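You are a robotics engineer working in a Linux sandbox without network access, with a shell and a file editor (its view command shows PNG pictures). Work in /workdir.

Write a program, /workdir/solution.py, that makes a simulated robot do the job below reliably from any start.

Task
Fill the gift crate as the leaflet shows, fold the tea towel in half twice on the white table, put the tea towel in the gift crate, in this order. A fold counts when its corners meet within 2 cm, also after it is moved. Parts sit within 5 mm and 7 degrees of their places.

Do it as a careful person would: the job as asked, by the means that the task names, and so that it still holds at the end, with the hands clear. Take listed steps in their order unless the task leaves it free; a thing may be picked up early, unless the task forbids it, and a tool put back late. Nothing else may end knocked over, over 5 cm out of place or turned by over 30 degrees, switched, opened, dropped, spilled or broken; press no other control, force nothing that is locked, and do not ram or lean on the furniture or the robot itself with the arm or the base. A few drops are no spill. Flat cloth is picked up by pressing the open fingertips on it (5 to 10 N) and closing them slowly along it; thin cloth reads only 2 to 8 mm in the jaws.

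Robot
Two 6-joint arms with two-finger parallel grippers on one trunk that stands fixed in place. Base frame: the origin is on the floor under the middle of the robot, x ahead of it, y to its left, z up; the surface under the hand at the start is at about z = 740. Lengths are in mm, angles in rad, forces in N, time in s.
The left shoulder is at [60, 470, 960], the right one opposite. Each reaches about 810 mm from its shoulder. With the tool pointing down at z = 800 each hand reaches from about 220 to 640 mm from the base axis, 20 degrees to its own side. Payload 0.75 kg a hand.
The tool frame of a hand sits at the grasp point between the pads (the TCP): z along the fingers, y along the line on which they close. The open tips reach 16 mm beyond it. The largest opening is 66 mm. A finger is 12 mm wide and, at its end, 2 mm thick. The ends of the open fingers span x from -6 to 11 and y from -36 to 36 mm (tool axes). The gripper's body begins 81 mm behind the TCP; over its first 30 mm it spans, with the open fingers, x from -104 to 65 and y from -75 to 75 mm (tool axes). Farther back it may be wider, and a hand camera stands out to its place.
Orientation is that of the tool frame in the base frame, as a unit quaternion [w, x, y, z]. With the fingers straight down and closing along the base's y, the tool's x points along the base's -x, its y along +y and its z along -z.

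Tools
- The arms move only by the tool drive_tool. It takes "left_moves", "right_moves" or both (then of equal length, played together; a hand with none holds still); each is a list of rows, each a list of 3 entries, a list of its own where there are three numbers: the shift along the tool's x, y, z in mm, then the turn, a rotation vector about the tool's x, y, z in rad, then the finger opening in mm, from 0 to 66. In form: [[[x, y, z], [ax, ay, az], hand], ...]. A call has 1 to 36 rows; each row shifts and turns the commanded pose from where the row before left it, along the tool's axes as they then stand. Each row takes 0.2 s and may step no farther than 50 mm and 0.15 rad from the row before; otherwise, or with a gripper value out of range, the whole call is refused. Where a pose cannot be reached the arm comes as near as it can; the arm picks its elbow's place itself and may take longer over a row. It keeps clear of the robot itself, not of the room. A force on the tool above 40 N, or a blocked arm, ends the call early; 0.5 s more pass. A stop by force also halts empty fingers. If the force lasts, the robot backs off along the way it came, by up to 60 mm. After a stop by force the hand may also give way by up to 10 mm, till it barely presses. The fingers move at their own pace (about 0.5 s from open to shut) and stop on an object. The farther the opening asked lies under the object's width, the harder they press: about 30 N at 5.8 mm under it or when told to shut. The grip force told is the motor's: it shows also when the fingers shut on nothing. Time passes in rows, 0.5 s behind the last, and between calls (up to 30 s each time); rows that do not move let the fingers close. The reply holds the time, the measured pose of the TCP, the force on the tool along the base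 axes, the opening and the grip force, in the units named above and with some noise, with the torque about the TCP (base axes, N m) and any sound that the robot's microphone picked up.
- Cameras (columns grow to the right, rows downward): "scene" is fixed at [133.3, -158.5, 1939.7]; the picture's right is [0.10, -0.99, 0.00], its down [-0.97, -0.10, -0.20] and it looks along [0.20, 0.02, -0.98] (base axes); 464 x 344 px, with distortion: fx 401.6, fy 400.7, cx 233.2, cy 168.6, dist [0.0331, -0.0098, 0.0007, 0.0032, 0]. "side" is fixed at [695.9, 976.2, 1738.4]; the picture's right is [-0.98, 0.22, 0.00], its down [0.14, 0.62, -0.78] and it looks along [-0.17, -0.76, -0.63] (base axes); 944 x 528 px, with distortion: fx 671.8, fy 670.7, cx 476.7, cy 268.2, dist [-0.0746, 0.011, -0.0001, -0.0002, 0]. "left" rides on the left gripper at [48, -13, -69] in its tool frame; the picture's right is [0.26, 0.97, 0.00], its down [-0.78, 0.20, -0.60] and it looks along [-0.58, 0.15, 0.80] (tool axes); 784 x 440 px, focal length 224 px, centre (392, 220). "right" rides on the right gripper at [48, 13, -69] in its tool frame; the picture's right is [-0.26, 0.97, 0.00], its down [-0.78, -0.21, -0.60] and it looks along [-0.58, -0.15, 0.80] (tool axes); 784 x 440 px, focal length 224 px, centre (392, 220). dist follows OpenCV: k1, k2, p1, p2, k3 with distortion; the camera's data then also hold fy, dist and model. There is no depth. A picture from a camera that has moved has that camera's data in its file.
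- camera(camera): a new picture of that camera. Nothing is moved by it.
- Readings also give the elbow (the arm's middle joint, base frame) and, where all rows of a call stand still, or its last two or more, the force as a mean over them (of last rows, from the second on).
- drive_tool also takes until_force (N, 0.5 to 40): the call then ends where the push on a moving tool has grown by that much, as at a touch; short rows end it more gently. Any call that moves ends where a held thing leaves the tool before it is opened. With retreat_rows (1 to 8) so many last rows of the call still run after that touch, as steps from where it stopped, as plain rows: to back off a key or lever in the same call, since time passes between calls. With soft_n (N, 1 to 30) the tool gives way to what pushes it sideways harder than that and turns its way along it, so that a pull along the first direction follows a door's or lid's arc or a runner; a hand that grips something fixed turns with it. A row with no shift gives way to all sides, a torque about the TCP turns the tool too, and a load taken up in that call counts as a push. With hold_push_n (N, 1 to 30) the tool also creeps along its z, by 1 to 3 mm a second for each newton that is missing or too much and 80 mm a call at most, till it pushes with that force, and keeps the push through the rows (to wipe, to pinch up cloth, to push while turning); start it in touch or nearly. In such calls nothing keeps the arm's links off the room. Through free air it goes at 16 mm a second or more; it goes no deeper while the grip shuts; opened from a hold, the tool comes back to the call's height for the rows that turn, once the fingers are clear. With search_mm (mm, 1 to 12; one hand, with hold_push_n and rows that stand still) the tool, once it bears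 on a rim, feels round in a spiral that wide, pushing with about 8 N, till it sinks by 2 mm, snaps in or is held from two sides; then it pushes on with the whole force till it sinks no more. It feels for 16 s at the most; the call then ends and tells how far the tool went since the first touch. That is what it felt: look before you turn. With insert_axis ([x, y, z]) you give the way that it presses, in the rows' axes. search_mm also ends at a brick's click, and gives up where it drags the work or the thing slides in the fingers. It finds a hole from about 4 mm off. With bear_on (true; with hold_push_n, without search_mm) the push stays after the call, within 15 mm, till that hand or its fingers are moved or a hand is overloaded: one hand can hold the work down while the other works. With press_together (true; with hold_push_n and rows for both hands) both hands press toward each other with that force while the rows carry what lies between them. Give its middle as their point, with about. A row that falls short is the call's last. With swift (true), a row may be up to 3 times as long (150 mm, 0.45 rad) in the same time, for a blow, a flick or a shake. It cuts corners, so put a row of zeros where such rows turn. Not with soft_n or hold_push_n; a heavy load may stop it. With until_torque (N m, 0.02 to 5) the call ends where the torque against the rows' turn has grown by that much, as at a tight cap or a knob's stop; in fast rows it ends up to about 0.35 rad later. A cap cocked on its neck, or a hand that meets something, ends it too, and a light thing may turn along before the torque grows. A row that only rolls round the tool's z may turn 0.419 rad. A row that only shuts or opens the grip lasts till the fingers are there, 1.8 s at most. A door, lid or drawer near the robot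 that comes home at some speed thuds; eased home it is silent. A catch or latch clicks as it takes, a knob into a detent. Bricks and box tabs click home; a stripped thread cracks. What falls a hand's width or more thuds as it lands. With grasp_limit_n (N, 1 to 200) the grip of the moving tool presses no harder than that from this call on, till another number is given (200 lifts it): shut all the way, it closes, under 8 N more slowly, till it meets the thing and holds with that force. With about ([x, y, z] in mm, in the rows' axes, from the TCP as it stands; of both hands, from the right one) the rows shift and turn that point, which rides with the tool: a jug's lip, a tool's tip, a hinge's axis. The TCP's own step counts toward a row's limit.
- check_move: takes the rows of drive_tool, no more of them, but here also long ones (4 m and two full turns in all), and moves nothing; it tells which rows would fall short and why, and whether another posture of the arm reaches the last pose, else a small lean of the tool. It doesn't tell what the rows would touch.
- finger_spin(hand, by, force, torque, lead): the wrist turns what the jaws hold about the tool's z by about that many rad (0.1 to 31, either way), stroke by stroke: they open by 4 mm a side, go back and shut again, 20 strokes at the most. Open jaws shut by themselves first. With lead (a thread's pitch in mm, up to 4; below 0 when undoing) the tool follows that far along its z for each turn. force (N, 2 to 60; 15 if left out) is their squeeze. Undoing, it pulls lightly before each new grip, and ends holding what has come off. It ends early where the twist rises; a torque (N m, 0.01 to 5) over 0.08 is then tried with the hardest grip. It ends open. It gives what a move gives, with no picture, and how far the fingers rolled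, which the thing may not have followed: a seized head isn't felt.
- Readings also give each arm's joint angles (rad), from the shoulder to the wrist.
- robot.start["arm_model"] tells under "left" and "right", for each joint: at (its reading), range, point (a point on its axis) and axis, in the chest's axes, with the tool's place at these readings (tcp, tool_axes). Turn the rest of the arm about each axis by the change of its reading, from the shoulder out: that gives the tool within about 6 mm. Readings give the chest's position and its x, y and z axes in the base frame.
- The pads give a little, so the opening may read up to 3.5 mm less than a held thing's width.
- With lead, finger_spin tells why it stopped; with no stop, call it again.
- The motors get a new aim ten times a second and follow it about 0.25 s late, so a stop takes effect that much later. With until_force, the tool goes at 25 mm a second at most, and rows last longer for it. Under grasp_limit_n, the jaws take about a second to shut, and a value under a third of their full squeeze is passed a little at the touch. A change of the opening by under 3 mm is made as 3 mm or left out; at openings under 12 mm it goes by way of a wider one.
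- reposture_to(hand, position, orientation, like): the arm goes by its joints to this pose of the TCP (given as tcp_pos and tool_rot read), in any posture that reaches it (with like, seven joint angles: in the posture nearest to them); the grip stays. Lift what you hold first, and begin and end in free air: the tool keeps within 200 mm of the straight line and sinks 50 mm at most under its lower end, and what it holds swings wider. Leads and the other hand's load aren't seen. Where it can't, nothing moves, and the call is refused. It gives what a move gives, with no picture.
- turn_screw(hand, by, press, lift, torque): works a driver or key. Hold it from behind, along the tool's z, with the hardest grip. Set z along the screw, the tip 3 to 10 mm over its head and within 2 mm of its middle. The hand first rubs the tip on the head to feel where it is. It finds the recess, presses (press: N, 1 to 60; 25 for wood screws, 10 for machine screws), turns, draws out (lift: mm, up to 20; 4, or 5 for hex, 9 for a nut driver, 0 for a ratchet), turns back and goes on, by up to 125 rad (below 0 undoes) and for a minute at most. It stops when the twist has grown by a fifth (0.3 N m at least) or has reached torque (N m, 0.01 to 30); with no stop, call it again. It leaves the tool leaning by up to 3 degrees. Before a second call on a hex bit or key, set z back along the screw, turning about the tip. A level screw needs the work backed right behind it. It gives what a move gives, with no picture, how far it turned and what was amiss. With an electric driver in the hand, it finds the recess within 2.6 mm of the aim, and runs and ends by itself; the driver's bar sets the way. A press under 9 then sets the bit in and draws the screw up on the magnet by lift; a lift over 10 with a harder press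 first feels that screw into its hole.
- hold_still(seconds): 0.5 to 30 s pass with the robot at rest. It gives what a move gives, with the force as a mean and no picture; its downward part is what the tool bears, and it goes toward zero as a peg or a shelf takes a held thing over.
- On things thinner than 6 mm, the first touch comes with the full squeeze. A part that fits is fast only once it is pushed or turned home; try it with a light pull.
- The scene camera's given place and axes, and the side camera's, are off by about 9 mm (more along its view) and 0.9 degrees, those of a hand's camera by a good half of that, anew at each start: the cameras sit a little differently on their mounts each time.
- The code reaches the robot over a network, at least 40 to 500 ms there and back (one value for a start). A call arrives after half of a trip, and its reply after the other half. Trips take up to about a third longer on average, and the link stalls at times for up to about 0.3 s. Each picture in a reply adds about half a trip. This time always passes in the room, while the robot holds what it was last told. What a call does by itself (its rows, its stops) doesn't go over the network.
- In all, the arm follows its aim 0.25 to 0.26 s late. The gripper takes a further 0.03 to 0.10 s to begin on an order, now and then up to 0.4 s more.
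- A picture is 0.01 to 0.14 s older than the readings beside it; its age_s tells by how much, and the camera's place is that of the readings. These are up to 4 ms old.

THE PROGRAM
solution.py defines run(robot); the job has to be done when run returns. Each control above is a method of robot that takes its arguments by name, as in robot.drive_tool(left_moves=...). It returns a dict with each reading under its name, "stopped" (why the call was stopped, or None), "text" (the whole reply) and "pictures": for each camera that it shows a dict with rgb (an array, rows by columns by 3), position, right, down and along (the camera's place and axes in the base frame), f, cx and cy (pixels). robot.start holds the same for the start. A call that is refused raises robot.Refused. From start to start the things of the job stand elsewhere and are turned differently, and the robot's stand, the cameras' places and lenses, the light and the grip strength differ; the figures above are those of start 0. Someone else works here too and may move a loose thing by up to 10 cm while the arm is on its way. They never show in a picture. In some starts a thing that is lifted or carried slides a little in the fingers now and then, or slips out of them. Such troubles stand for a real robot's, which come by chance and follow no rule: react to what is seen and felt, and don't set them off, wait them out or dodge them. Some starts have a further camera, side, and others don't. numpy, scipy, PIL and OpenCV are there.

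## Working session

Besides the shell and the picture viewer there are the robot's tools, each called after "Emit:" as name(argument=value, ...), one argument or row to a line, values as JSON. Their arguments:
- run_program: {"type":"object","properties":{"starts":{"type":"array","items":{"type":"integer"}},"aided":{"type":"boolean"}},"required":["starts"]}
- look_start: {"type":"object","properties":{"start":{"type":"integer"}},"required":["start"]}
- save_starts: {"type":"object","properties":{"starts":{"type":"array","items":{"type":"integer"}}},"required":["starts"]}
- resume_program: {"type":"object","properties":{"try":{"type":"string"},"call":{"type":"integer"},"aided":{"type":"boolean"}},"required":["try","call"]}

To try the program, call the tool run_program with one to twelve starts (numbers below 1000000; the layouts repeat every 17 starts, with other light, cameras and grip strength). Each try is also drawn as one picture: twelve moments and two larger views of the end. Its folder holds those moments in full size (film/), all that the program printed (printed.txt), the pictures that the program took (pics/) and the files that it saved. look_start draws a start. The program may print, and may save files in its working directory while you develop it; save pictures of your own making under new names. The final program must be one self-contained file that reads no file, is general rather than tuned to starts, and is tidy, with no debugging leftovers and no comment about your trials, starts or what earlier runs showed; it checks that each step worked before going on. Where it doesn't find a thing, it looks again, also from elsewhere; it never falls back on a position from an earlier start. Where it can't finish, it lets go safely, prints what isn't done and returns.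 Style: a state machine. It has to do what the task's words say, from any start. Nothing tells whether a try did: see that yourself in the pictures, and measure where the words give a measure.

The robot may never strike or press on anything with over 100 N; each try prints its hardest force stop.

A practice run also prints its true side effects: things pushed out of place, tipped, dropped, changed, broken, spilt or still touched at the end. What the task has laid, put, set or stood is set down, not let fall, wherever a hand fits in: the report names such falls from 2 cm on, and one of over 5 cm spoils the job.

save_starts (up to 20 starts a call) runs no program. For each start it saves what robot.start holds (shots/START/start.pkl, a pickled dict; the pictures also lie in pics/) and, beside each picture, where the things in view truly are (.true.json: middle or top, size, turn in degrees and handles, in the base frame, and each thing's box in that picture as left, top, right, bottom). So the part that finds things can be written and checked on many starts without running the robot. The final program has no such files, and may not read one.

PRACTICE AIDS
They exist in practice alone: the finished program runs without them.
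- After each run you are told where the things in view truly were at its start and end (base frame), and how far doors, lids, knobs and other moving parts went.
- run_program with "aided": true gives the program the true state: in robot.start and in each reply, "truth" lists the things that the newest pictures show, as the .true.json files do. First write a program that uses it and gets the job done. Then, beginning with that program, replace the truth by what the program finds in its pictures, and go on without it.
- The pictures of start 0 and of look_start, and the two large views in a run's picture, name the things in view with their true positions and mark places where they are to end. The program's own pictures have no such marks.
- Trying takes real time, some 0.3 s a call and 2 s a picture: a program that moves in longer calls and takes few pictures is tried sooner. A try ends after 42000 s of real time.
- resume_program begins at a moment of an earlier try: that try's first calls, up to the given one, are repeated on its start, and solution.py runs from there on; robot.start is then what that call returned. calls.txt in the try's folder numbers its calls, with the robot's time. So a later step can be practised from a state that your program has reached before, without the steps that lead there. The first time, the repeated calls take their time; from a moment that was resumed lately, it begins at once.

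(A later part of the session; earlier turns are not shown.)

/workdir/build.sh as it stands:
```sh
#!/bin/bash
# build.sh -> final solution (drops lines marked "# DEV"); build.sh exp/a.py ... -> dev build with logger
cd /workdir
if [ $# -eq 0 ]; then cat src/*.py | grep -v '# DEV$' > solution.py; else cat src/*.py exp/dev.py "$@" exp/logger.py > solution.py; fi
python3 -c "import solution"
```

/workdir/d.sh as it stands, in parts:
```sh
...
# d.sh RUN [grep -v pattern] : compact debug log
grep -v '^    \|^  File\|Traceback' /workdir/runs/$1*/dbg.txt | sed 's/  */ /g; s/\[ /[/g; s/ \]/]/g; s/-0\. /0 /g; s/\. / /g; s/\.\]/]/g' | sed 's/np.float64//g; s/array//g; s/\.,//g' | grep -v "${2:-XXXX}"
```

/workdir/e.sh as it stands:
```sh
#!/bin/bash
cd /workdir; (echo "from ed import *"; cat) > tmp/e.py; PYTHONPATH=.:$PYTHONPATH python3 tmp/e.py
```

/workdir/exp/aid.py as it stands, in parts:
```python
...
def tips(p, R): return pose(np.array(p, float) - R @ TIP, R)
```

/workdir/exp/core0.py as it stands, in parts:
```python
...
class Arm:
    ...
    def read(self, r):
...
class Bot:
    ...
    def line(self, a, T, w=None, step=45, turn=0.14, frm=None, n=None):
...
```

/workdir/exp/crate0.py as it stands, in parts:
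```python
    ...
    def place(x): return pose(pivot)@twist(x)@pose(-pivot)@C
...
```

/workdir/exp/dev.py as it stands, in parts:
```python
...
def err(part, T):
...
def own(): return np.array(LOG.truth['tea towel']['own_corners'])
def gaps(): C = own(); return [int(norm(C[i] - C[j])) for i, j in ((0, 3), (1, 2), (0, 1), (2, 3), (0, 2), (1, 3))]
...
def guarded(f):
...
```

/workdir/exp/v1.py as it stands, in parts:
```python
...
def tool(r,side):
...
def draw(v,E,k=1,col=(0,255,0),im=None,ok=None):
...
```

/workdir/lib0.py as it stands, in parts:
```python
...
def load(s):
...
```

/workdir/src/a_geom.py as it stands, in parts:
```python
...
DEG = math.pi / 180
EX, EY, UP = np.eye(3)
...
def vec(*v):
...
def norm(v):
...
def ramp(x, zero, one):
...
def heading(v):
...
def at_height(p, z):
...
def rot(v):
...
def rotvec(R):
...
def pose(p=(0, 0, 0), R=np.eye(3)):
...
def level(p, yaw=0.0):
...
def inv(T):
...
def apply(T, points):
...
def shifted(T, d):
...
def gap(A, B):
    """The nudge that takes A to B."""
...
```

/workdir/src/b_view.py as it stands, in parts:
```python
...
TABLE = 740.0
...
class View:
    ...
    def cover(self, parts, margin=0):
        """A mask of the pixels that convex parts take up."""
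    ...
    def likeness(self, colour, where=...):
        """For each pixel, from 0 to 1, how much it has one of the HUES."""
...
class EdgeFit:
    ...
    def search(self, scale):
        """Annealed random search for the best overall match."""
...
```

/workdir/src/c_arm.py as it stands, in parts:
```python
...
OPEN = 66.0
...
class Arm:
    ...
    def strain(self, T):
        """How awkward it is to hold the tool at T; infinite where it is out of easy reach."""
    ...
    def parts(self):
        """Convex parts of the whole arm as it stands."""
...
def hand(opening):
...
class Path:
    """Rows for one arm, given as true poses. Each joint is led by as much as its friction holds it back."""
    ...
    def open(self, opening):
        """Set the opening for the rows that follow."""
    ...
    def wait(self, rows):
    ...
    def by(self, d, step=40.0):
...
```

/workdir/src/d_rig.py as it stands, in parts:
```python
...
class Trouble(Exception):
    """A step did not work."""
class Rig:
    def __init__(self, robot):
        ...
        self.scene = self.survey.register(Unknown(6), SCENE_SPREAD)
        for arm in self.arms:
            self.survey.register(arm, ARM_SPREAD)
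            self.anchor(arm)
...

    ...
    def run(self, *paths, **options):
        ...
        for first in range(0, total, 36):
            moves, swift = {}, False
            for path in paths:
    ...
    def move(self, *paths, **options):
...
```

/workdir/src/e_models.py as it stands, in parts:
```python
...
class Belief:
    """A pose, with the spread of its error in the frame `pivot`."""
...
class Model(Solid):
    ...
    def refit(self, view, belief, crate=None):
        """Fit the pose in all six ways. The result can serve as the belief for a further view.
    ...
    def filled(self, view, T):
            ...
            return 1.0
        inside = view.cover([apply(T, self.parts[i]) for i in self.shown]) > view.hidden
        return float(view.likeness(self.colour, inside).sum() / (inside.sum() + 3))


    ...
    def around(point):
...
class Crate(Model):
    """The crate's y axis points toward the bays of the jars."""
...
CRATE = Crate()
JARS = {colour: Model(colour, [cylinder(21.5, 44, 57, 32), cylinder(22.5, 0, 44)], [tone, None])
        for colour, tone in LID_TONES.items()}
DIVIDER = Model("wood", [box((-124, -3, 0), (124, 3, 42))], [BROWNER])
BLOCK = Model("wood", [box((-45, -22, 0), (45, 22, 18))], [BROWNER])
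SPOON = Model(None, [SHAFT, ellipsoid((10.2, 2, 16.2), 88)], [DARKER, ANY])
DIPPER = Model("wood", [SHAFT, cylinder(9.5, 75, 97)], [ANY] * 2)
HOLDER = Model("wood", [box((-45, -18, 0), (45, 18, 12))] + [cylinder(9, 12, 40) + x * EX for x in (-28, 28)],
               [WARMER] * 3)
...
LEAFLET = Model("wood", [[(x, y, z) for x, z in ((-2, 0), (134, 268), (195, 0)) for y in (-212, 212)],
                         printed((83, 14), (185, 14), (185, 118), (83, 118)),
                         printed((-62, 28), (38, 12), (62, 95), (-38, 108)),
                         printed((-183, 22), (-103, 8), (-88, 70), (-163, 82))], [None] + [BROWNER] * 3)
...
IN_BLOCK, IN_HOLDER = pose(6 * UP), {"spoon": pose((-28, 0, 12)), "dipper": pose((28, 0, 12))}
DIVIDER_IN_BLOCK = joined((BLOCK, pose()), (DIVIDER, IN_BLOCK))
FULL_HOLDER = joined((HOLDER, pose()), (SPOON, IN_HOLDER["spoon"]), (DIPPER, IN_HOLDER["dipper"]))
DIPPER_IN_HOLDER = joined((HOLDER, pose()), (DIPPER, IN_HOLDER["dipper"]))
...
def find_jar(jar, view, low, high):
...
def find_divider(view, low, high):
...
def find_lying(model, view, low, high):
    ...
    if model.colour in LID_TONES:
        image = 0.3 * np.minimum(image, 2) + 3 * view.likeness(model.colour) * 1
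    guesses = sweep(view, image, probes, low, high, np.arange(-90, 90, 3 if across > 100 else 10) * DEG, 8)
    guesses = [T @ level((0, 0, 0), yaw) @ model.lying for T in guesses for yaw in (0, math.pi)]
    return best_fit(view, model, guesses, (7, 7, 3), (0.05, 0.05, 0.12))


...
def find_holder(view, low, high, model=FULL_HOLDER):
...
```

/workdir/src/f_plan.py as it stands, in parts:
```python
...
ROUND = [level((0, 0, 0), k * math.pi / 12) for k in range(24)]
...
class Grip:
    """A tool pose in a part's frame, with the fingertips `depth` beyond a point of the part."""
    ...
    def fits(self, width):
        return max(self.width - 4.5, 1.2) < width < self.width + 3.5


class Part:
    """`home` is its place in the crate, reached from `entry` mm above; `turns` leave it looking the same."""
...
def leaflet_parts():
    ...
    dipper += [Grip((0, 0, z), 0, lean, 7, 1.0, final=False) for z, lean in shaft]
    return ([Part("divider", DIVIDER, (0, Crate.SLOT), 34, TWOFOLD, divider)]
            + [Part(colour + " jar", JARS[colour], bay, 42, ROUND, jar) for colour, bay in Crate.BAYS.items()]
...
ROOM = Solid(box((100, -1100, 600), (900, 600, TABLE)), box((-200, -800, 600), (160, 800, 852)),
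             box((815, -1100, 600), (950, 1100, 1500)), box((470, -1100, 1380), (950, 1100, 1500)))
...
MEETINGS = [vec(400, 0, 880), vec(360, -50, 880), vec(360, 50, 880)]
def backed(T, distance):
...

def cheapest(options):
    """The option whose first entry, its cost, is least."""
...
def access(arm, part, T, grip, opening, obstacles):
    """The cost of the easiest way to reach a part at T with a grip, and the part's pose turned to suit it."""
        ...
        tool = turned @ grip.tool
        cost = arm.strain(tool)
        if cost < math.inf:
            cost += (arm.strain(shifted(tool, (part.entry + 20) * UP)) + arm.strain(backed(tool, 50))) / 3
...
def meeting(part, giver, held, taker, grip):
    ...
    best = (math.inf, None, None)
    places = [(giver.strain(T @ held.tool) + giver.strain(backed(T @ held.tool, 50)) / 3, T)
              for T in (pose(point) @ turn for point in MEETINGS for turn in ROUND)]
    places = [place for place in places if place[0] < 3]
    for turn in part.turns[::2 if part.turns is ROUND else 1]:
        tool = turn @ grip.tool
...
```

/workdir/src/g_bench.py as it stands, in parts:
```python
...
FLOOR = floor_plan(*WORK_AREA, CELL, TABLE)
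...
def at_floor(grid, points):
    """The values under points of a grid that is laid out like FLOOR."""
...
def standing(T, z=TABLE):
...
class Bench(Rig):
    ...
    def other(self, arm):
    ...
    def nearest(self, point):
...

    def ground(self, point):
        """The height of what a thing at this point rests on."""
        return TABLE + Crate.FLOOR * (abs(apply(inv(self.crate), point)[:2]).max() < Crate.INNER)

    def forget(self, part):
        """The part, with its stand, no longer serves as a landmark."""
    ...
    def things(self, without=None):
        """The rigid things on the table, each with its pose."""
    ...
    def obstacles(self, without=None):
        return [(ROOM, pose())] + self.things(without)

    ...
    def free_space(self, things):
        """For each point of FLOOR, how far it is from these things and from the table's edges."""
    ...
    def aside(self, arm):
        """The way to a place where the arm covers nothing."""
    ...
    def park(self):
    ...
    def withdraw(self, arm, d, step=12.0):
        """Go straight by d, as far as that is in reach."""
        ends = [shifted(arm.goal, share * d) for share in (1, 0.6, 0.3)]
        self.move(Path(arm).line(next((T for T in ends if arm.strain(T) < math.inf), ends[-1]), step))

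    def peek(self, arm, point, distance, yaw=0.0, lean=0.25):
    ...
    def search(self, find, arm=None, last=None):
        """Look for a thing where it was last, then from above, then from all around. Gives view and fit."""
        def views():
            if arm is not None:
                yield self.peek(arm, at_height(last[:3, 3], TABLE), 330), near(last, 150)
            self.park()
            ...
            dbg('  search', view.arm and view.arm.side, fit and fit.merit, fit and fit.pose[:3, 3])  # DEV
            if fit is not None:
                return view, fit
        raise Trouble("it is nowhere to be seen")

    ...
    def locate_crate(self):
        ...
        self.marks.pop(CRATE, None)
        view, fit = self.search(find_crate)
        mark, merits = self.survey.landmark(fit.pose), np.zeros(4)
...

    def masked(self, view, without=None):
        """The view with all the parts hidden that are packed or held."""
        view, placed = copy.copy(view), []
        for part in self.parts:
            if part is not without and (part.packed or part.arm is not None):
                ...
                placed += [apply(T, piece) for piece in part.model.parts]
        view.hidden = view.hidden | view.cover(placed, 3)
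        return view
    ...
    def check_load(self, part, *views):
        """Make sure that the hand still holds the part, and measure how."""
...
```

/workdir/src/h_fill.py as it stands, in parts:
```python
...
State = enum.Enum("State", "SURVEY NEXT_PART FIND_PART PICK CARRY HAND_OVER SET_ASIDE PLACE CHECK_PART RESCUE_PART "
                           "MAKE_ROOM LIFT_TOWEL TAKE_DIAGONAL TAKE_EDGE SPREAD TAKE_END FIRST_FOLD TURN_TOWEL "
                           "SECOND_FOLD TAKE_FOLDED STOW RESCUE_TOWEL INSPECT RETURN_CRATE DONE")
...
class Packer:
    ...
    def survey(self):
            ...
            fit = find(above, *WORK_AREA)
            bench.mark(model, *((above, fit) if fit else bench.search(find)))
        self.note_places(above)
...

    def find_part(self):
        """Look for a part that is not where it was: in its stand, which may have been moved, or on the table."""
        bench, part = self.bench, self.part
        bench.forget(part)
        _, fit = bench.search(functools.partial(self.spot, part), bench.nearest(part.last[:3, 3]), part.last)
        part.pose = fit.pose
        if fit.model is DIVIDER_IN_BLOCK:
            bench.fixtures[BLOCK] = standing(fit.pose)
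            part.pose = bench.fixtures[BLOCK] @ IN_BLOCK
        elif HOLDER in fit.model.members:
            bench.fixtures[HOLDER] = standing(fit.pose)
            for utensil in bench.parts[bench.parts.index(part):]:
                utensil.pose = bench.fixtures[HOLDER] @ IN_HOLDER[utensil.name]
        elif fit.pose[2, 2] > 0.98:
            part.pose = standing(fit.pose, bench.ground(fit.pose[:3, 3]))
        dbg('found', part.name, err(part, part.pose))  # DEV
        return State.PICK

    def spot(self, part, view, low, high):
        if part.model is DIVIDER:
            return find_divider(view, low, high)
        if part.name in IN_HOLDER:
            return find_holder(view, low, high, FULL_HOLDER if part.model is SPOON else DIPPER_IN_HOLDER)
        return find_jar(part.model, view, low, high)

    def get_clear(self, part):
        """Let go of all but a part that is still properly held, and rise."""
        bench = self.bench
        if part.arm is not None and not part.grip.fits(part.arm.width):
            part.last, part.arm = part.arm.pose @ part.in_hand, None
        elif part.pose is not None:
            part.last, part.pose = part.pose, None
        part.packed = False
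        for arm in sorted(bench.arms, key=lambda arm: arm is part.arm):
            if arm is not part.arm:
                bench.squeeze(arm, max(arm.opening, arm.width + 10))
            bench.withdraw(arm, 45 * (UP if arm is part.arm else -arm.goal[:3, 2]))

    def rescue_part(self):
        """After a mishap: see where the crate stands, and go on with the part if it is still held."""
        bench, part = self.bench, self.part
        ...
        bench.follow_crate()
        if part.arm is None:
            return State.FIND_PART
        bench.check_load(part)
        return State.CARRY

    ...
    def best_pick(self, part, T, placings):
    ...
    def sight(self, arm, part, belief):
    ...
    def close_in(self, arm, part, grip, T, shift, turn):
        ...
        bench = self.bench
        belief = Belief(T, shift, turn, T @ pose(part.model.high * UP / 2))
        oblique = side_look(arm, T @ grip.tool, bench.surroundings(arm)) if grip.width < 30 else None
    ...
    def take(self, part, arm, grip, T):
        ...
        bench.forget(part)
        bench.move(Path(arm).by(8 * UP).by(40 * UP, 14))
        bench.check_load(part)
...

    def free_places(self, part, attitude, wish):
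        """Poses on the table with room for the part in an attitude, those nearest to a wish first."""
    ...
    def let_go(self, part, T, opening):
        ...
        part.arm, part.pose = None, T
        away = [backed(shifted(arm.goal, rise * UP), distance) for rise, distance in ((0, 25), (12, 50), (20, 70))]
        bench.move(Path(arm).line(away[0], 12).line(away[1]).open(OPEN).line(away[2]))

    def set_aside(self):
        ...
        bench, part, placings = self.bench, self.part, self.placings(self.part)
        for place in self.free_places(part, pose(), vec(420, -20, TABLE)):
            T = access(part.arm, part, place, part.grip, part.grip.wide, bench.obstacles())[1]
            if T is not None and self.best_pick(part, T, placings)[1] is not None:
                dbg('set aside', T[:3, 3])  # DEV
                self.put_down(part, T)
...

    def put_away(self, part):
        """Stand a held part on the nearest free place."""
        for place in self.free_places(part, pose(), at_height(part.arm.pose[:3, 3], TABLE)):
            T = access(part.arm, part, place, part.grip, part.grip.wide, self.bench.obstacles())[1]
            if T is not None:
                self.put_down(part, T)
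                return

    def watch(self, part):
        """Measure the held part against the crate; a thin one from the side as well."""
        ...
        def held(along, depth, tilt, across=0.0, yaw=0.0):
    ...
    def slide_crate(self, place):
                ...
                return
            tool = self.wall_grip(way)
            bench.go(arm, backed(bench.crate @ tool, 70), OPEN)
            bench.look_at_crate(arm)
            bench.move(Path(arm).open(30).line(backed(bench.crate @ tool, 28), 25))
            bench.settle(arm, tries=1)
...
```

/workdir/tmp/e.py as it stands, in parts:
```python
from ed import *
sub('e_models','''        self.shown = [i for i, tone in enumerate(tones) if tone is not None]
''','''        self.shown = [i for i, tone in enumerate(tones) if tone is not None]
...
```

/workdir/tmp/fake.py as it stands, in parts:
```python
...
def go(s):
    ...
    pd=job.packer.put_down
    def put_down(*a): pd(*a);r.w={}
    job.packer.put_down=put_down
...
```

```bash
cd /workdir; ./e.sh <<'E'
sub('e_models','''        inside = view.cover([apply(T, self.parts[i]) for i in self.shown]) > view.hidden
''','''        plain = [apply(T, part) for part, tone in zip(self.parts, self.tones) if tone is None and T[2, 2] < 0.7]
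        inside = view.cover([apply(T, self.parts[i]) for i in self.shown]) > view.hidden | view.cover(plain)
''')
sub('e_models','''3 * view.likeness(model.colour) * 1''','''3 * view.likeness(model.colour)''')
sub('f_plan','''        return max(self.width - 4.5, 1.2) < width < self.width + 3.5
''','''        return max(self.width - 4.5, 1.2) < width < self.width + 1.3


def lying_grips(model, points, yaws, width, depth):
    """Grips for a part that lies on its side, at points above the table under its middle."""
    grips = [Grip(point, yaw, lean, width, 2 + abs(lean - 15) / 30, False, depth)
             for point, yaw, lean in itertools.product(points, yaws, (-15, 10, 35))]
    for grip in grips:
        grip.tool, grip.wide = inv(model.lying) @ grip.tool, min(OPEN, width + 22)
    return grips
''')
sub('f_plan','''    return ([Part("divider"''','''    divider += lying_grips(DIVIDER, [(x, 0, 3) for x in (-75, 0, 75)], (0, 180), 42, 3)
    jar += lying_grips(JARS["red"], [(0, 0, 22.5)], (90, -90), 44, 7)
    spoon += lying_grips(SPOON, [(0, y, 3.5) for y in (15, -5)], (90, -90), 7, 3.5)
    dipper += lying_grips(DIPPER, [(0, 5, 6.5)], (90, -90), 7, 5)
    return ([Part("divider"''')
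sub('f_plan','''        cost = arm.strain(tool)
        if cost < math.inf:''','''        cost = arm.strain(tool) if apply(tool, hand(opening).points)[:, 2].min() > TABLE - 4 else math.inf
        if cost < math.inf:''')
sub('f_plan','''    places = [(giver.strain(T @ held.tool) + giver.strain(backed(T @ held.tool, 50)) / 3, T)
              for T in (pose(point) @ turn for point in MEETINGS for turn in ROUND)]
    places = [place for place in places if place[0] < 3]
''','''    tilts = [(0, pose())] + [(1.5, pose(R=rot(0.8 * np.cross(UP, held.tool[:3, 2]))))] * int(abs(held.tool[2, 2]) < 0.6)
    places = [(cost + giver.strain(T @ held.tool) + giver.strain(backed(T @ held.tool, 50)) / 3, T)
              for cost, tilt in tilts for T in (pose(point) @ turn @ tilt for point in MEETINGS for turn in ROUND)]
    places = [place for place in places if place[0] < 3]
''')
sub('g_bench','''        return [(ROOM, pose())] + self.things(without)''','''        return [(ROOM, pose(-5 * UP))] + self.things(without)''')
sub('g_bench','''then from all around. Gives view and fit."""''','''then from all around.

        Yields view and fit of each sighting.
        """''')
sub('g_bench','''            if fit is not None:
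                return view, fit
        raise Trouble("it is nowhere''','''            if fit is not None:
                yield view, fit
        raise Trouble("it is nowhere''')
sub('g_bench','view, fit = self.search(find_crate)','view, fit = next(self.search(find_crate))')
sub('h_fill','else bench.search(find)))','else next(bench.search(find))))')
sub('g_bench','''    def masked(self, view, without=None):
        """The view with all the parts hidden that are packed or held."""
        view, placed = copy.copy(view), []
''','''    def masked(self, view, without=None, models=()):
        """The view with all the parts hidden that are packed or held, and the things of some models."""
        view = copy.copy(view)
        placed = [apply(T, piece) for model, T in self.things() if model in models for piece in model.parts]
''')
sub('g_bench','''        view.hidden = view.hidden | view.cover(placed, 3)''','''        view.hidden = view.hidden | view.cover(placed, 1 if models else 3)''')
sub('g_bench','''        ends = [shifted(arm.goal, share * d) for share in (1, 0.6, 0.3)]
        self.move(Path(arm).line(next((T for T in ends if arm.strain(T) < math.inf), ends[-1]), step))
''','''        self.move(Path(arm).line(reachable(arm, arm.goal, d), step))
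''')
sub('f_plan','''def cheapest(options):''','''def reachable(arm, T, d):
    """T shifted by d, or by as much of it as is in reach."""
    ends = [shifted(T, share * d) for share in (1, 0.7, 0.4)]
    return next((end for end in ends if arm.strain(end) < math.inf), ends[-1])


def cheapest(options):''')
cut('h_fill','    def find_part(self):','    def get_clear(','''    def find_part(self):
        """Look for a part that is not where it was: in its stand, which may have been moved, or on the table."""
        bench, part = self.bench, self.part
        bench.forget(part)
        sightings = bench.search(functools.partial(self.spot, part), bench.nearest(part.last[:3, 3]), part.last)
        fit = next(filter(None, (self.confirm(fit) for _, fit in sightings)))
        if fit.model is DIVIDER_IN_BLOCK:
            bench.fixtures[BLOCK] = standing(fit.pose)
            part.pose = bench.fixtures[BLOCK] @ IN_BLOCK
        elif HOLDER in fit.model.members:
            bench.fixtures[HOLDER] = standing(fit.pose)
            for utensil in bench.parts[bench.parts.index(part):]:
                utensil.pose = bench.fixtures[HOLDER] @ IN_HOLDER[utensil.name]
        else:
            part.pose = bench.resting(part.model, fit.pose)
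        dbg('found', part.name, err(part, part.pose))  # DEV
        return State.PICK

    def spot(self, part, view, low, high):
        view = self.bench.masked(view, models=[CRATE, LEAFLET, *JARS.values()])
        if part.model is DIVIDER:
            fit = find_divider(view, low, high)
        elif part.name in IN_HOLDER:
            fit = find_holder(view, low, high, FULL_HOLDER if part.model is SPOON else DIPPER_IN_HOLDER)
        else:
            fit = find_jar(part.model, view, low, high)
        return fit or find_lying(part.model, view, low, high)

    def confirm(self, fit):
        """The fit after two close looks, or None if they do not show the thing."""
        bench, model = self.bench, fit.model
        middle = apply(fit.pose, model.high * UP / 2)
        arm, fit = bench.nearest(middle), Belief(fit.pose, (7, 7, 3), (0.04, 0.04, 0.08), pose(middle))
        bench.move(bench.aside(bench.other(arm)))
        merits = []
        for yaw in (-0.5, 0.5):
            fit = model.refit(bench.masked(bench.peek(arm, middle, 230, yaw), models=[CRATE]), fit)
            merits.append(fit.merit)
        dbg('  confirm', vec(*merits), apply(fit.pose, model.high * UP / 2), fit.pose[:3, 2])  # DEV
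        return fit if np.mean(merits) > 0.42 else None

''')
sub('g_bench','''    def ground(self, point):
        """The height of what a thing at this point rests on."""
        return TABLE + Crate.FLOOR * (abs(apply(inv(self.crate), point)[:2]).max() < Crate.INNER)
''','''    def resting(self, model, T):
        """The pose near T in which a thing stands or lies on the table or the crate's floor; T if it leans on something."""
        middle = model.high * UP / 2
        ground = TABLE + Crate.FLOOR * (abs(apply(inv(self.crate) @ T, middle)[:2]).max() < Crate.INNER)
        flat = level(at_height(apply(T, middle), ground), heading(T[:3, 2]) + math.pi / 2) @ model.lying
        for still in (standing(T, ground), flat):
            if still[:3, 2] @ T[:3, 2] > 0.98 and norm(apply(still, middle) - apply(T, middle)) < 7:
                return still
        return T
''')
sub('h_fill','''        if part.arm is None:
            return State.FIND_PART
        bench.check_load(part)''','''        if part.arm is None:
            at_home = norm(gap(part.last, bench.crate @ part.home)[:3]) < 12 and not part.retries
            return State.CHECK_PART if at_home else State.FIND_PART
        bench.check_load(part)''')
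sub('h_fill','''        belief = Belief(T, shift, turn, T @ pose(part.model.high * UP / 2))''','''        belief = Belief(T, shift, turn, pose(apply(T, part.model.high * UP / 2)))''')
sub('h_fill','''        bench.move(Path(arm).by(8 * UP).by(40 * UP, 14))''','''        bench.move(Path(arm).by(8 * UP).line(reachable(arm, arm.goal, 48 * UP), 14))''')
sub('h_fill','''        away = [backed(shifted(arm.goal, rise * UP), distance) for rise, distance in ((0, 25), (12, 50), (20, 70))]
''','''        away = [reachable(arm, backed(arm.goal, distance), rise * UP) for rise, distance in ((0, 25), (12, 50), (20, 70))]
        away = [T if arm.strain(T) < math.inf else away[0] for T in away]
''')
sub('h_fill','''        bench.move(Path(arm).line(away[0], 12).line(away[1]).open(OPEN).line(away[2]))''','''        bench.move(Path(arm).line(away[0], 12).line(away[1]).open(opening if away[1] is away[0] else OPEN).line(away[2]))''')
sub('h_fill','''        away = [T if arm.strain(T) < math.inf else away[0] for T in away]
        bench.move(Path(arm).line(away[0], 12).line(away[1]).open(opening if away[1] is away[0] else OPEN).line(away[2]))''','''        path = Path(arm).line(away[0], 12)
        for T, opening in zip(away[1:], (opening, OPEN)):
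            if arm.strain(T) < math.inf:
                path.open(opening).line(T)
        bench.move(path)''')
cut('h_fill','    def free_places(','    def put_down(','''    def free_places(self, part, wish):
        """Poses in which the held part can be set on the table: standing ones first, and those nearest to a wish."""
        bench = self.bench
        room = bench.free_space(bench.things(part) + [(bench.heap, pose())] * bool(bench.heap))
        spots, space = FLOOR[::8, ::8].reshape(-1, 3), room[::8, ::8].ravel()
        cost = np.linalg.norm(spots - wish, axis=1) + 300 * ramp(space, 75, 30) + 1e4 * (space < 26)
        attitudes = [ROUND[:1]] * (part.model in JARS.values()) + [[turn @ part.model.lying for turn in ROUND[::3]]]
        for attitude in attitudes:
            for spot, turn in itertools.product(spots[np.argsort(cost)[:70]], attitude):
                if at_floor(room, spot + apply(turn, part.model.points)).min() > 5:
                    T = access(part.arm, part, pose(spot) @ turn, part.grip, part.grip.wide, bench.obstacles())[1]
                    if T is not None:
                        yield T

''')
cut('h_fill','''        for place in self.free_places(part, pose(), vec(420''','''                dbg('set aside''','''        for T in self.free_places(part, vec(420, -20, TABLE)):
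            if self.best_pick(part, T, placings)[1] is not None:
''')
cut('h_fill','    def put_away(','    def watch(','''    def put_away(self, part):
        """Set a held part on the nearest free place."""
        for T in itertools.islice(self.free_places(part, at_height(part.arm.pose[:3, 3], TABLE)), 1):
            self.put_down(part, T)

''')
sub('h_fill','''            tool = self.wall_grip(way)
''','''            tool = self.wall_grip(way)
            if tool is None:
                break
''')
cut('d_rig','''            moves, swift = {}, False''','''            for arm in self.arms:
                arm.read(reply)''','''            moves, swift, states = {}, False, {}
            for path in paths:
                rows = [path.rows[min(i, len(path.rows) - 1)] for i in range(first, min(first + 36, total))]
                steps = [inv(before) @ row[0] for before, row in zip([path.arm.command] + [row[0] for row in rows], rows)]
                steps = [(step[:3, 3], rotvec(step[:3, :3])) for step in steps]
                swift |= any(norm(shift) > 49.9 or norm(turn) > 0.149 for shift, turn in steps)
                moves[path.arm.side + "_moves"] = [[np.round(shift, 4).tolist(), np.round(turn, 6).tolist(), row[1]]
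                                                   for (shift, turn), row in zip(steps, rows)]
                states[path.arm] = rows[-1]
            reply = self.robot.drive_tool(**moves, **options, **({"swift": True} if swift else {}))
            for arm, state in states.items():
                arm.command, arm.opening, arm.aim, arm.trim, arm.play = state
''')
E
python3 tmp/ly.py 2>&1 | sed 's/np.float64//g' | grep -v '^     \[(0, 0.[12]'; cat tmp/fake.py | head -90
```

```text
022_start103 118 scene [622. -52. 763.] -93
     [(2, 0.46, 0.82, (0.8), 623.0, -49.0, -4), (1, 0.38, 0.61, (0.8), 622.0, -47.0, 10), (9, 0.23, 0.57, (0.8), 745.0, 112.0, 59)]
022_start103 120 right [622. -52. 763.] -93
     [(2, 0.79, 0.81, (1.0), 629.0, -44.0, -3), (1, 0.74, 0.81, (1.0), 630.0, -43.0, 1), (12, 0.26, 0.27, (1.0), 691.0, -52.0, -176)]
022_start103 122 scene [622. -52. 763.] -93
     [(2, 0.42, 0.76, (0.8), 622.0, -48.0, -5), (1, 0.39, 0.62, (0.8), 622.0, -46.0, 9), (9, 0.25, 0.59, (0.8), 745.0, 112.0, 60)]
022_start109 112 scene [ 385. -465.  763.] 121
     [(0, 0.69, 0.85, (0.7), 362.0, -469.0, -147), (3, 0.52, 0.55, (0.7), 327.0, -491.0, 37), (6, 0.24, 0.43, (0.9), 336.0, -465.0, -57)]
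022_start109 114 right [ 385. -465.  763.] 121
     [(0, 0.62, 0.64, (0.9), 394.0, -479.0, -146), (3, 0.51, 0.51, (0.9), 357.0, -501.0, 31), (8, 0.22, 0.31, (1.0), 359.0, -486.0, -3)]
022_start109 116 scene [ 385. -465.  763.] 121
     [(0, 0.68, 0.85, (0.7), 363.0, -469.0, -147), (3, 0.42, 0.55, (0.7), 329.0, -490.0, 33), (14, 0.29, 0.59, (0.9), 646.0, 7.0, -26)]
"dry run of the whole job against a kinematic stand-in (no pictures): tests planning and code paths"
exec(open('exp/v2.py').read()); exec(open('exp/dev.py').read())
import time,traceback,sys
LAY=pickle.load(open('tmp/lay.pkl','rb'));LF=pickle.load(open('tmp/leaf.pkl','rb'))
LF[1]=dict(centre=(779,146,873),yaw=-90);LF[10]=dict(centre=(737,65,873),yaw=-87)
V='-v' in sys.argv
def dbg(*a):
    if a[0]=='TROUBLE': print('   ',[(x.name,x.lineno) for x in traceback.extract_tb(a[2].__traceback__)][1:4])
    if V or a[0] in ('TROUBLE','trail','site','set aside','slide','block to','unreachable','HIT','  scoop'): print('  ',*a)
def checkpoint(j): dbg('==',j.state.name)
gaps=seat_err=lambda *a:0
class F: pass
class RB:
    Refused=type("R",(Exception,),{})
    truth={}
    def camera(s,camera): pass
import os
if os.environ.get('EXP'): exec(open(os.environ['EXP']).read()); Folder.turn_towel, Folder.stow = page, stow; Folder.rescue_towel = lambda self: State.DONE
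def go(s):
    global LOG,own
    LOG=r=RB();r.start,th=load(0);job=Job(r);b=job.bench;l=LAY[s];th=load(s)[1];r.truth={'tea towel':0};r.rows=0
    def run(*paths,**o):
        n=max((len(p.rows) for p in paths),default=0);r.rows+=n+4;worst=99
        for i in range(n):
            for p in paths:
                if not p.rows: continue
                a=p.arm;old=a.command;a.command,a.opening,a.aim,a.trim,a.play=p.rows[min(i,len(p.rows)-1)];a.joints=a.aim;a.reading=a.links(a.aim)[2]
                g=gap(old,a.command);assert norm(g[:3])<150 and norm(g[3:])<.45,g
                a.width=max(a.opening,r.w.get(a,8 if job.state.name in('MAKE_ROOM','RETURN_CRATE') else 2))
                c=clearance(hand(round(a.width)),a.pose,b.things(job.packer.part)+[(hand(round(b.other(a).width)),b.other(a).pose),(ROOM,pose(-12*UP))],5)
                worst=min(worst,c)
                if c<0 and V: print('     hit',a.side,i,n,round(c),a.pose[:3,3].round(),[k for k,o in enumerate(b.things(job.packer.part)+[(hand(round(b.other(a).width)),b.other(a).pose)]) if clearance(hand(round(a.width)),a.pose,[o],5)<0])
        if worst<-3.5: dbg('HIT',job.state.name,round(worst),job.packer.part and job.packer.part.name)
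    r.w={};b.run=run
    def look(arm=None,alone=False):
        v=F();v.arm=arm;v.hidden=0;v.cover=lambda *a:0;return v
    b.look=look;b.check_load=b.look_at_crate=b.follow_crate=lambda *a:None
    ci=job.packer.close_in
    def close_in(arm,part,grip,*a): r.w[arm]=grip.width;return ci(arm,part,grip,*a)
    job.packer.close_in=close_in;job.packer.sight=lambda arm,part,belief:belief
    pd=job.packer.put_down
    def put_down(*a): pd(*a);r.w={}
    job.packer.put_down=put_down
    def cp(*a): r.w={};return True
    job.packer.seated=cp
    b.marks[CRATE]=b.survey.landmark(l['C']);t=LF[s];b.fixtures={HOLDER:l['H'],LEAFLET:level(at_height(t['centre'],740),(t['yaw']+90)*DEG)@pose((-96,0,0)),BLOCK:l['B']}
    t=th['white table_top']['top'];b.edges=(t[0]-310,t[1]+445);c=np.array(th['tea towel']['corners']);c[:,2]=740;b.heap=Solid(np.vstack([c,(c+c.mean(0))/2+55*UP]))
    for p in b.parts: p.pose=l['B']@IN_BLOCK if p.name=='divider' else l['H']@IN_HOLDER[p.name] if p.name in IN_HOLDER else l[p.name]
    f=job.folder
    def patch(v):
        n=job.state.name;S=f.site
        if n=='LIFT_TOWEL': return np.vstack([c,c*.9+.1*c.mean(0)])
        if n=='TAKE_EDGE': return np.array([S+(5,35,0),S+(5,140,0)])
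        if n=='SECOND_FOLD' and f.yaws: return np.array([S+(165,0,0),S+(165,100,0)])
        if n=='SPREAD': return np.array([S+(5,0,0),S+(5,100,0)])
        if n=='STOW': return np.array([k.tip+75*EX for k in f.corners])
        return np.array([k.tip+d*EX for k in f.corners for d in (0,210 if n=='FIRST_FOLD' else 150)])
    f.patch=patch;b.towel_points=lambda v,area=None,*a,**k:np.zeros((1,3)) if area is None else np.tile(np.r_[np.mean(area,0),745],(400,1))
    def own(): return np.zeros((1,3))
    f.corner_in=lambda v,e,r=0:(e,True)
    f.lowest_in=lambda a,g:((a.pose@a.seat)[:3,3],tips(b.other(a))+(30,-20,-(380+10*(s%8))))
    job.state=State.NEXT_PART
    if '-t' in sys.argv:
        for p in b.parts: p.packed=True
    b.park();t0=time.time()
    try: job.run()
    except Exception: print(traceback.format_exc(limit=-3))
    print(s,job.state.name,'sim',r.rows//5,'cpu',round(time.time()-t0),flush=True)
for s in [int(a) for a in sys.argv[1:] if a[0]!='-'] or range(17): go(s)
```

```bash
cd /workdir; ./e.sh <<'E'
sub('e_models','''(7, 7, 3), (0.05, 0.05, 0.12))''','''(7, 7, 3), (0.05, 0.05, 0.12), 0.4)''')
sub('tmp/fake.py','''    b.park();t0=time.time()''','''    if '-l' in sys.argv:
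        rng=np.random.default_rng(s);np0=job.packer.next_part;job.make_room=lambda:State.DONE
        def nxt():
            st=np0();p=job.packer.part
            while p is not None:
                T=level((rng.uniform(290,620),rng.uniform(-450,-0) if 'jar' in p.name else rng.uniform(-300,330),740),rng.uniform(0,6.28))@p.model.lying
                if at_floor(b.free_space(b.things(p)+[(b.heap,pose())]),apply(T,p.model.points)).min()>3: p.pose=T;print('  >',p.name,apply(T,p.model.high*UP/2)[:2].round(),round(heading(T[:3,2])/DEG),round(time.time()-t0));break
            return st
        job.packer.next_part=nxt
        def resc(): p=job.packer.part;p.arm=None;p.packed=True;r.w={};job.mishaps.clear();[setattr(a,'width',66) for a in b.arms];return State.NEXT_PART
        job.packer.rescue_part=resc
    b.park();t0=time.time()''')
E
(python3 tmp/fake.py -l 0 1 2 > tmp/f1.txt 2>&1 &  python3 tmp/fake.py -l 3 4 5 > tmp/f2.txt 2>&1; wait); cat tmp/f1.txt tmp/f2.txt | cut -c1-150
```

```text
  > divider [ 500. -130.] -75 0
   set aside [ 343.15 -142.85  743.  ]
  > red jar [295. -84.] -122 1
  > purple jar [ 490. -122.] 106 2
  > yellow jar [599. -83.] -89 4
  > green jar [348. -62.] 105 5
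  > spoon [331. 122.] 143 6
  > dipper [493. -58.] -91 8
The crate is filled, and the folded towel lies in it.
0 DONE sim 281 cpu 9
  > divider [416.  17.] -84 0
  > red jar [453. -13.] 13 1
   set aside [406.    20.5  762.79]
  > purple jar [ 589. -442.] 19 3
   set aside [406.    20.5  762.79]
  > yellow jar [ 620. -332.] -144 5
  > green jar [315. -17.] 104 6
   set aside [430.    20.5  762.79]
  > spoon [545.  33.] 130 10
  > dipper [341.  21.] -38 11
The crate is filled, and the folded towel lies in it.
1 DONE sim 328 cpu 12
  > divider [519. 262.] -3 0
  > red jar [ 607. -130.] 176 1
  > purple jar [ 604. -381.] 96 2
    [('pick', 193)]
   TROUBLE PICK no hand can take it
  > yellow jar [533. -53.] -50 2
  > green jar [ 608. -444.] -166 4
  > spoon [530. 272.] 7 5
   HIT HAND_OVER -7 spoon
  > dipper [ 526. -150.] -63 6
   set aside [454.    -7.5  749.62]
   HIT HAND_OVER -12 dipper
   HIT HAND_OVER -12 dipper
   HIT HAND_OVER -47 dipper
   HIT PLACE -36 dipper
The crate is filled, and the folded towel lies in it.
2 DONE sim 253 cpu 8
  > divider [ 611. -112.] 23 0
    [('pick', 193)]
   TROUBLE PICK no hand can take it
  > red jar [ 388. -116.] 170 0
  > purple jar [362. -77.] 147 1
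  > yellow jar [515. -81.] 64 2
   set aside [430.    20.5  762.79]
  > green jar [540. -55.] -53 5
  > spoon [570. -52.] 83 7
   set aside [378.11  -8.   743.58]
   HIT HAND_OVER -16 spoon
   HIT HAND_OVER -16 spoon
   HIT HAND_OVER -36 spoon
   HIT PLACE -20 spoon
  > dipper [ 577. -127.] 112 9
   set aside [430.    40.5  749.62]
   HIT HAND_OVER -12 dipper
   HIT HAND_OVER -12 dipper
   HIT HAND_OVER -29 dipper
   HIT PLACE -23 dipper
The crate is filled, and the folded towel lies in it.
3 DONE sim 275 cpu 11
  > divider [470. 268.] 82 0
  > red jar [ 606. -293.] -9 1
   set aside [310.    -3.5  762.79]
  > purple jar [304. -38.] 103 3
   set aside [310.    -3.5  762.79]
  > yellow jar [327. -46.] -101 6
  > green jar [318. -27.] -3 8
  > spoon [417. 286.] -172 9
  > dipper [503. 194.] 136 11
The crate is filled, and the folded towel lies in it.
4 DONE sim 292 cpu 12
  > divider [394.  11.] -72 0
  > red jar [ 565. -441.] 110 1
   set aside [474.15  -4.15 762.79]
  > purple jar [ 512. -364.] -94 3
  > yellow jar [ 599. -286.] -27 4
   set aside [474.15  -4.15 762.79]
  > green jar [ 290. -423.] -13 8
  > spoon [ 584. -147.] 130 9
    [('pick', 193)]
   TROUBLE PICK no hand can take it
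  > dipper [421. 192.] 26 9
The crate is filled, and the folded towel lies in it.
5 DONE sim 259 cpu 11
```

```bash
cd /workdir; ./e.sh <<'E'
sub('f_plan','(-15, 10, 35))]','(-15, 10, 35, 52))]')
E
python3 tmp/fake.py -l -v 3 2>&1 | grep -A28 '> spoon' | cut -c1-150 | grep -v ' off\|route'
```

```text
  > spoon [570. -52.] 83 7
   == PICK
   pick spoon right [ 0. -2. 40.]/142/w7
     closed 7 [ 0. -0. -0. -0. -0. -0.]
   == CARRY
   == SET_ASIDE
   set aside [378.11  -8.   743.58]
   == PICK
   pick spoon left [-0. -3. 38.]/105/w7
     closed 7 [ 0. -0.  0. -0. -0.  0.]
   == CARRY
   == HAND_OVER
   hand over [ 3. -0. 81.]/25/w4 1.9775313754963364 [360. -50. 880.] 1.3089969389957472 0.0
     hit left 11 13 -10 [360. -39. 907.] []
     hit left 12 13 -16 [349. -47. 911.] []
   HIT HAND_OVER -16 spoon
     closed 4 [ 0. -0. -0. -0.  0.  0.]
     hit left 0 1 -16 [349. -47. 911.] []
   HIT HAND_OVER -16 spoon
     hit left 0 2 -29 [326. -41. 904.] []
```

```bash
cd /workdir; ./e.sh <<'E'
sub('f_plan','''    places = [place for place in places if place[0] < 3]''','''    places = [(cost, T) for cost, T in places if cost < 3 and (T @ held.tool)[2, 2] < 0.05]''')
sub('i_towel','''        if len(points) < 100:
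            raise Trouble("it does not hang from the hand")
        return view.eye''','''        if len(points) < 100:
            return None
        return view.eye''')
sub('i_towel','''the point beside a guess in whose line the towel's lowest corner hangs."""''','''the point beside a guess in whose line the towel's lowest corner hangs, or None."""''')
sub('i_towel','''found from three sides. Tells whether that worked."""''','''found from three sides. Tells whether that worked; None if none is in sight."""''')
sub('i_towel','''            point, miss = crossing(''','''            if sights[-1] is None:
                return None if len(sights) == 1 else False
            point, miss = crossing(''')
sub('i_towel','''        self.swaps += 1
''','''        height, self.swaps = DIAGONAL + 80, self.swaps + 1
''')
sub('i_towel','''(x, y, DIAGONAL + 80)], step=35, rest=3)
            if self.catch(holder, taker):
                break
''','''(x, y, height)], step=35, rest=3)
            caught = self.catch(holder, taker)
            if caught:
                break
            height = max(height - 130 * (caught is None), 330)
''')
sub('i_towel','''        dbg('FOLDED', sides, *own(), gaps())  # DEV
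''','''        dbg('FOLDED', sides, *own(), gaps()); portrait(self, size[0] < 200)  # DEV
''')
sub('i_towel','''bench.peek(arm, apply(bench.crate, (0, -30, 0)), 260); dbg('STOWED', *apply(inv(bench.crate), own()).round(), gaps())  # DEV''','''dbg('STOWED', *apply(inv(bench.crate), own()).round(), gaps()); portrait(self, True)  # DEV''')
sub('i_towel','''        bench.peek(self.left, tips(arm) - 90 * way, 380, lean=0.9)  # DEV
''','')
sub('i_towel',"; bench.look(self.left); dbg('HALF', gaps())","; dbg('HALF', gaps())")
sub('i_towel',"bench.look(self.left); bench.look(arm); dbg('IN'","bench.look(arm); dbg('IN'")
sub('i_towel','''        self.draw([end - 80 * way + height], step=12, steady=lean); dbg('HALF', gaps())  # DEV
''','')
E
cat >> exp/dev.py <<'E'
def portrait(f, four):
    "close pictures of the stacked corners"
    b = f.bench
    if not hasattr(LOG, 'n'): return
    C = own(); middle = np.mean(LOG.truth['tea towel']['corners'], 0)
    with contextlib.suppress(Trouble):
        arm = b.right if middle[1] < -60 else b.left
        b.peek(arm, at_height(middle, 745), 270, 0, -0.1)
        if four:
            b.peek(arm, C.mean(0), 150, 0, 0); b.peek(arm, C.mean(0), 170, -0.9 * arm.outward, 0.5); b.peek(arm, C.mean(0), 170, 0.9 * arm.outward, 0.5)
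        b.move(b.aside(arm))
    dbg('  portrait')
E
cat > exp/full.py <<'E'

import os
DROP = {121: 'divider', 127: 'spoon', 131: 'dipper'}.get(int((os.getcwd().split('start') + ['0'])[1] or 0))
_take = Packer.take
def take(self, part, arm, grip, T):
    global DROP
    _take(self, part, arm, grip, T)
    if part.name == DROP:
        DROP = None; b = self.bench
        b.move(Path(arm).by(vec(-30, -70 * arm.outward, 10))); b.move(Path(arm).open(30).wait(3).open(0).wait(1)); dbg('DROPPED')
Packer.take = take
_give_up = Job.give_up
def run(robot):
    def go():
        job = Job(robot)
        def give_up(reason):
            dbg('GIVE UP', reason)
            p = job.packer.part
            if p is None or job.state is State.SURVEY: return _give_up(job, reason)
            with contextlib.suppress(Trouble):
                if p.arm: job.packer.put_away(p)
            p.arm, p.packed, job.state = None, True, State.NEXT_PART; job.run()
        job.give_up = give_up
        job.run()
    guarded(go)
E
grep -n "corners" tmp/fake.py | head -3; python3 - <<'E'
import pickle
f=open('/workdir/runs/048_start102/log.pkl','rb');r=pickle.load(f)
for i in range(5):
    r=pickle.load(f)
    for t in r[3].get('truth') or []:
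        if t['name']=='tea towel': print(t); raise SystemExit
E
(python3 tmp/fake.py 0 1 2 3 4 5 6 7 > tmp/f1.txt 2>&1 &  python3 tmp/fake.py 8 9 10 11 12 13 14 15 16 > tmp/f2.txt 2>&1; wait); cat tmp/f1.txt tmp/f2.txt | grep -v 'site\|The crate is f\|slide' | cut -c1-150;  python3 tmp/fake.py -l 3 | grep -v '>'
```

```text
47:    t=th['white table_top']['top'];b.edges=(t[0]-310,t[1]+445);c=np.array(th['tea towel']['corners']);c[:,2]=740;b.heap=Solid(np.vstack([c,(c+c.mean(0))/2+55*UP]))
56:        if n=='STOW': return np.array([k.tip+75*EX for k in f.corners])
57:        return np.array([k.tip+d*EX for k in f.corners for d in (0,210 if n=='FIRST_FOLD' else 150)])
{'name': 'tea towel', 'centre': [442.0, 33.0, 787.0], 'corners': [[252.0, -100.0, 741.0], [539.0, -116.0, 876.0], [564.0, 163.0, 878.0], [272.0, 192.0, 746.0]], 'top_z': 909.0, 'own_corners': [[252.0, -100.0, 741.0], [272.0, 192.0, 746.0], [541.0, 159.0, 870.0], [540.0, -99.0, 871.0]], 'lies_open': 0.72}
0 DONE sim 466 cpu 21
1 DONE sim 484 cpu 16
   HIT MAKE_ROOM -4 None
2 DONE sim 481 cpu 19
3 DONE sim 469 cpu 18
4 DONE sim 488 cpu 21
   HIT MAKE_ROOM -5 None
5 DONE sim 490 cpu 17
   set aside [430.  -8. 740.]
6 DONE sim 489 cpu 16
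   HIT MAKE_ROOM -4 None
   HIT RETURN_CRATE -19 None
7 DONE sim 494 cpu 19
   HIT MAKE_ROOM -4 None
8 DONE sim 481 cpu 18
9 DONE sim 467 cpu 19
10 DONE sim 469 cpu 20
   set aside [430.  16. 740.]
   HIT MAKE_ROOM -4 None
11 DONE sim 508 cpu 22
   HIT RETURN_CRATE -4 None
12 DONE sim 493 cpu 20
13 DONE sim 455 cpu 17
14 DONE sim 454 cpu 19
   set aside [526.  64. 740.]
   HIT RETURN_CRATE -19 None
15 DONE sim 515 cpu 20
   HIT MAKE_ROOM -4 None
16 DONE sim 489 cpu 20
    [('pick', 193)]
   TROUBLE PICK no hand can take it
   set aside [430.    20.5  762.79]
   set aside [378.11  -8.   743.58]
   set aside [430.    40.5  749.62]
The crate is filled, and the folded towel lies in it.
3 DONE sim 273 cpu 11
```

```bash
cd /workdir; ./build.sh exp/full.py
```

```text
(no output)
```

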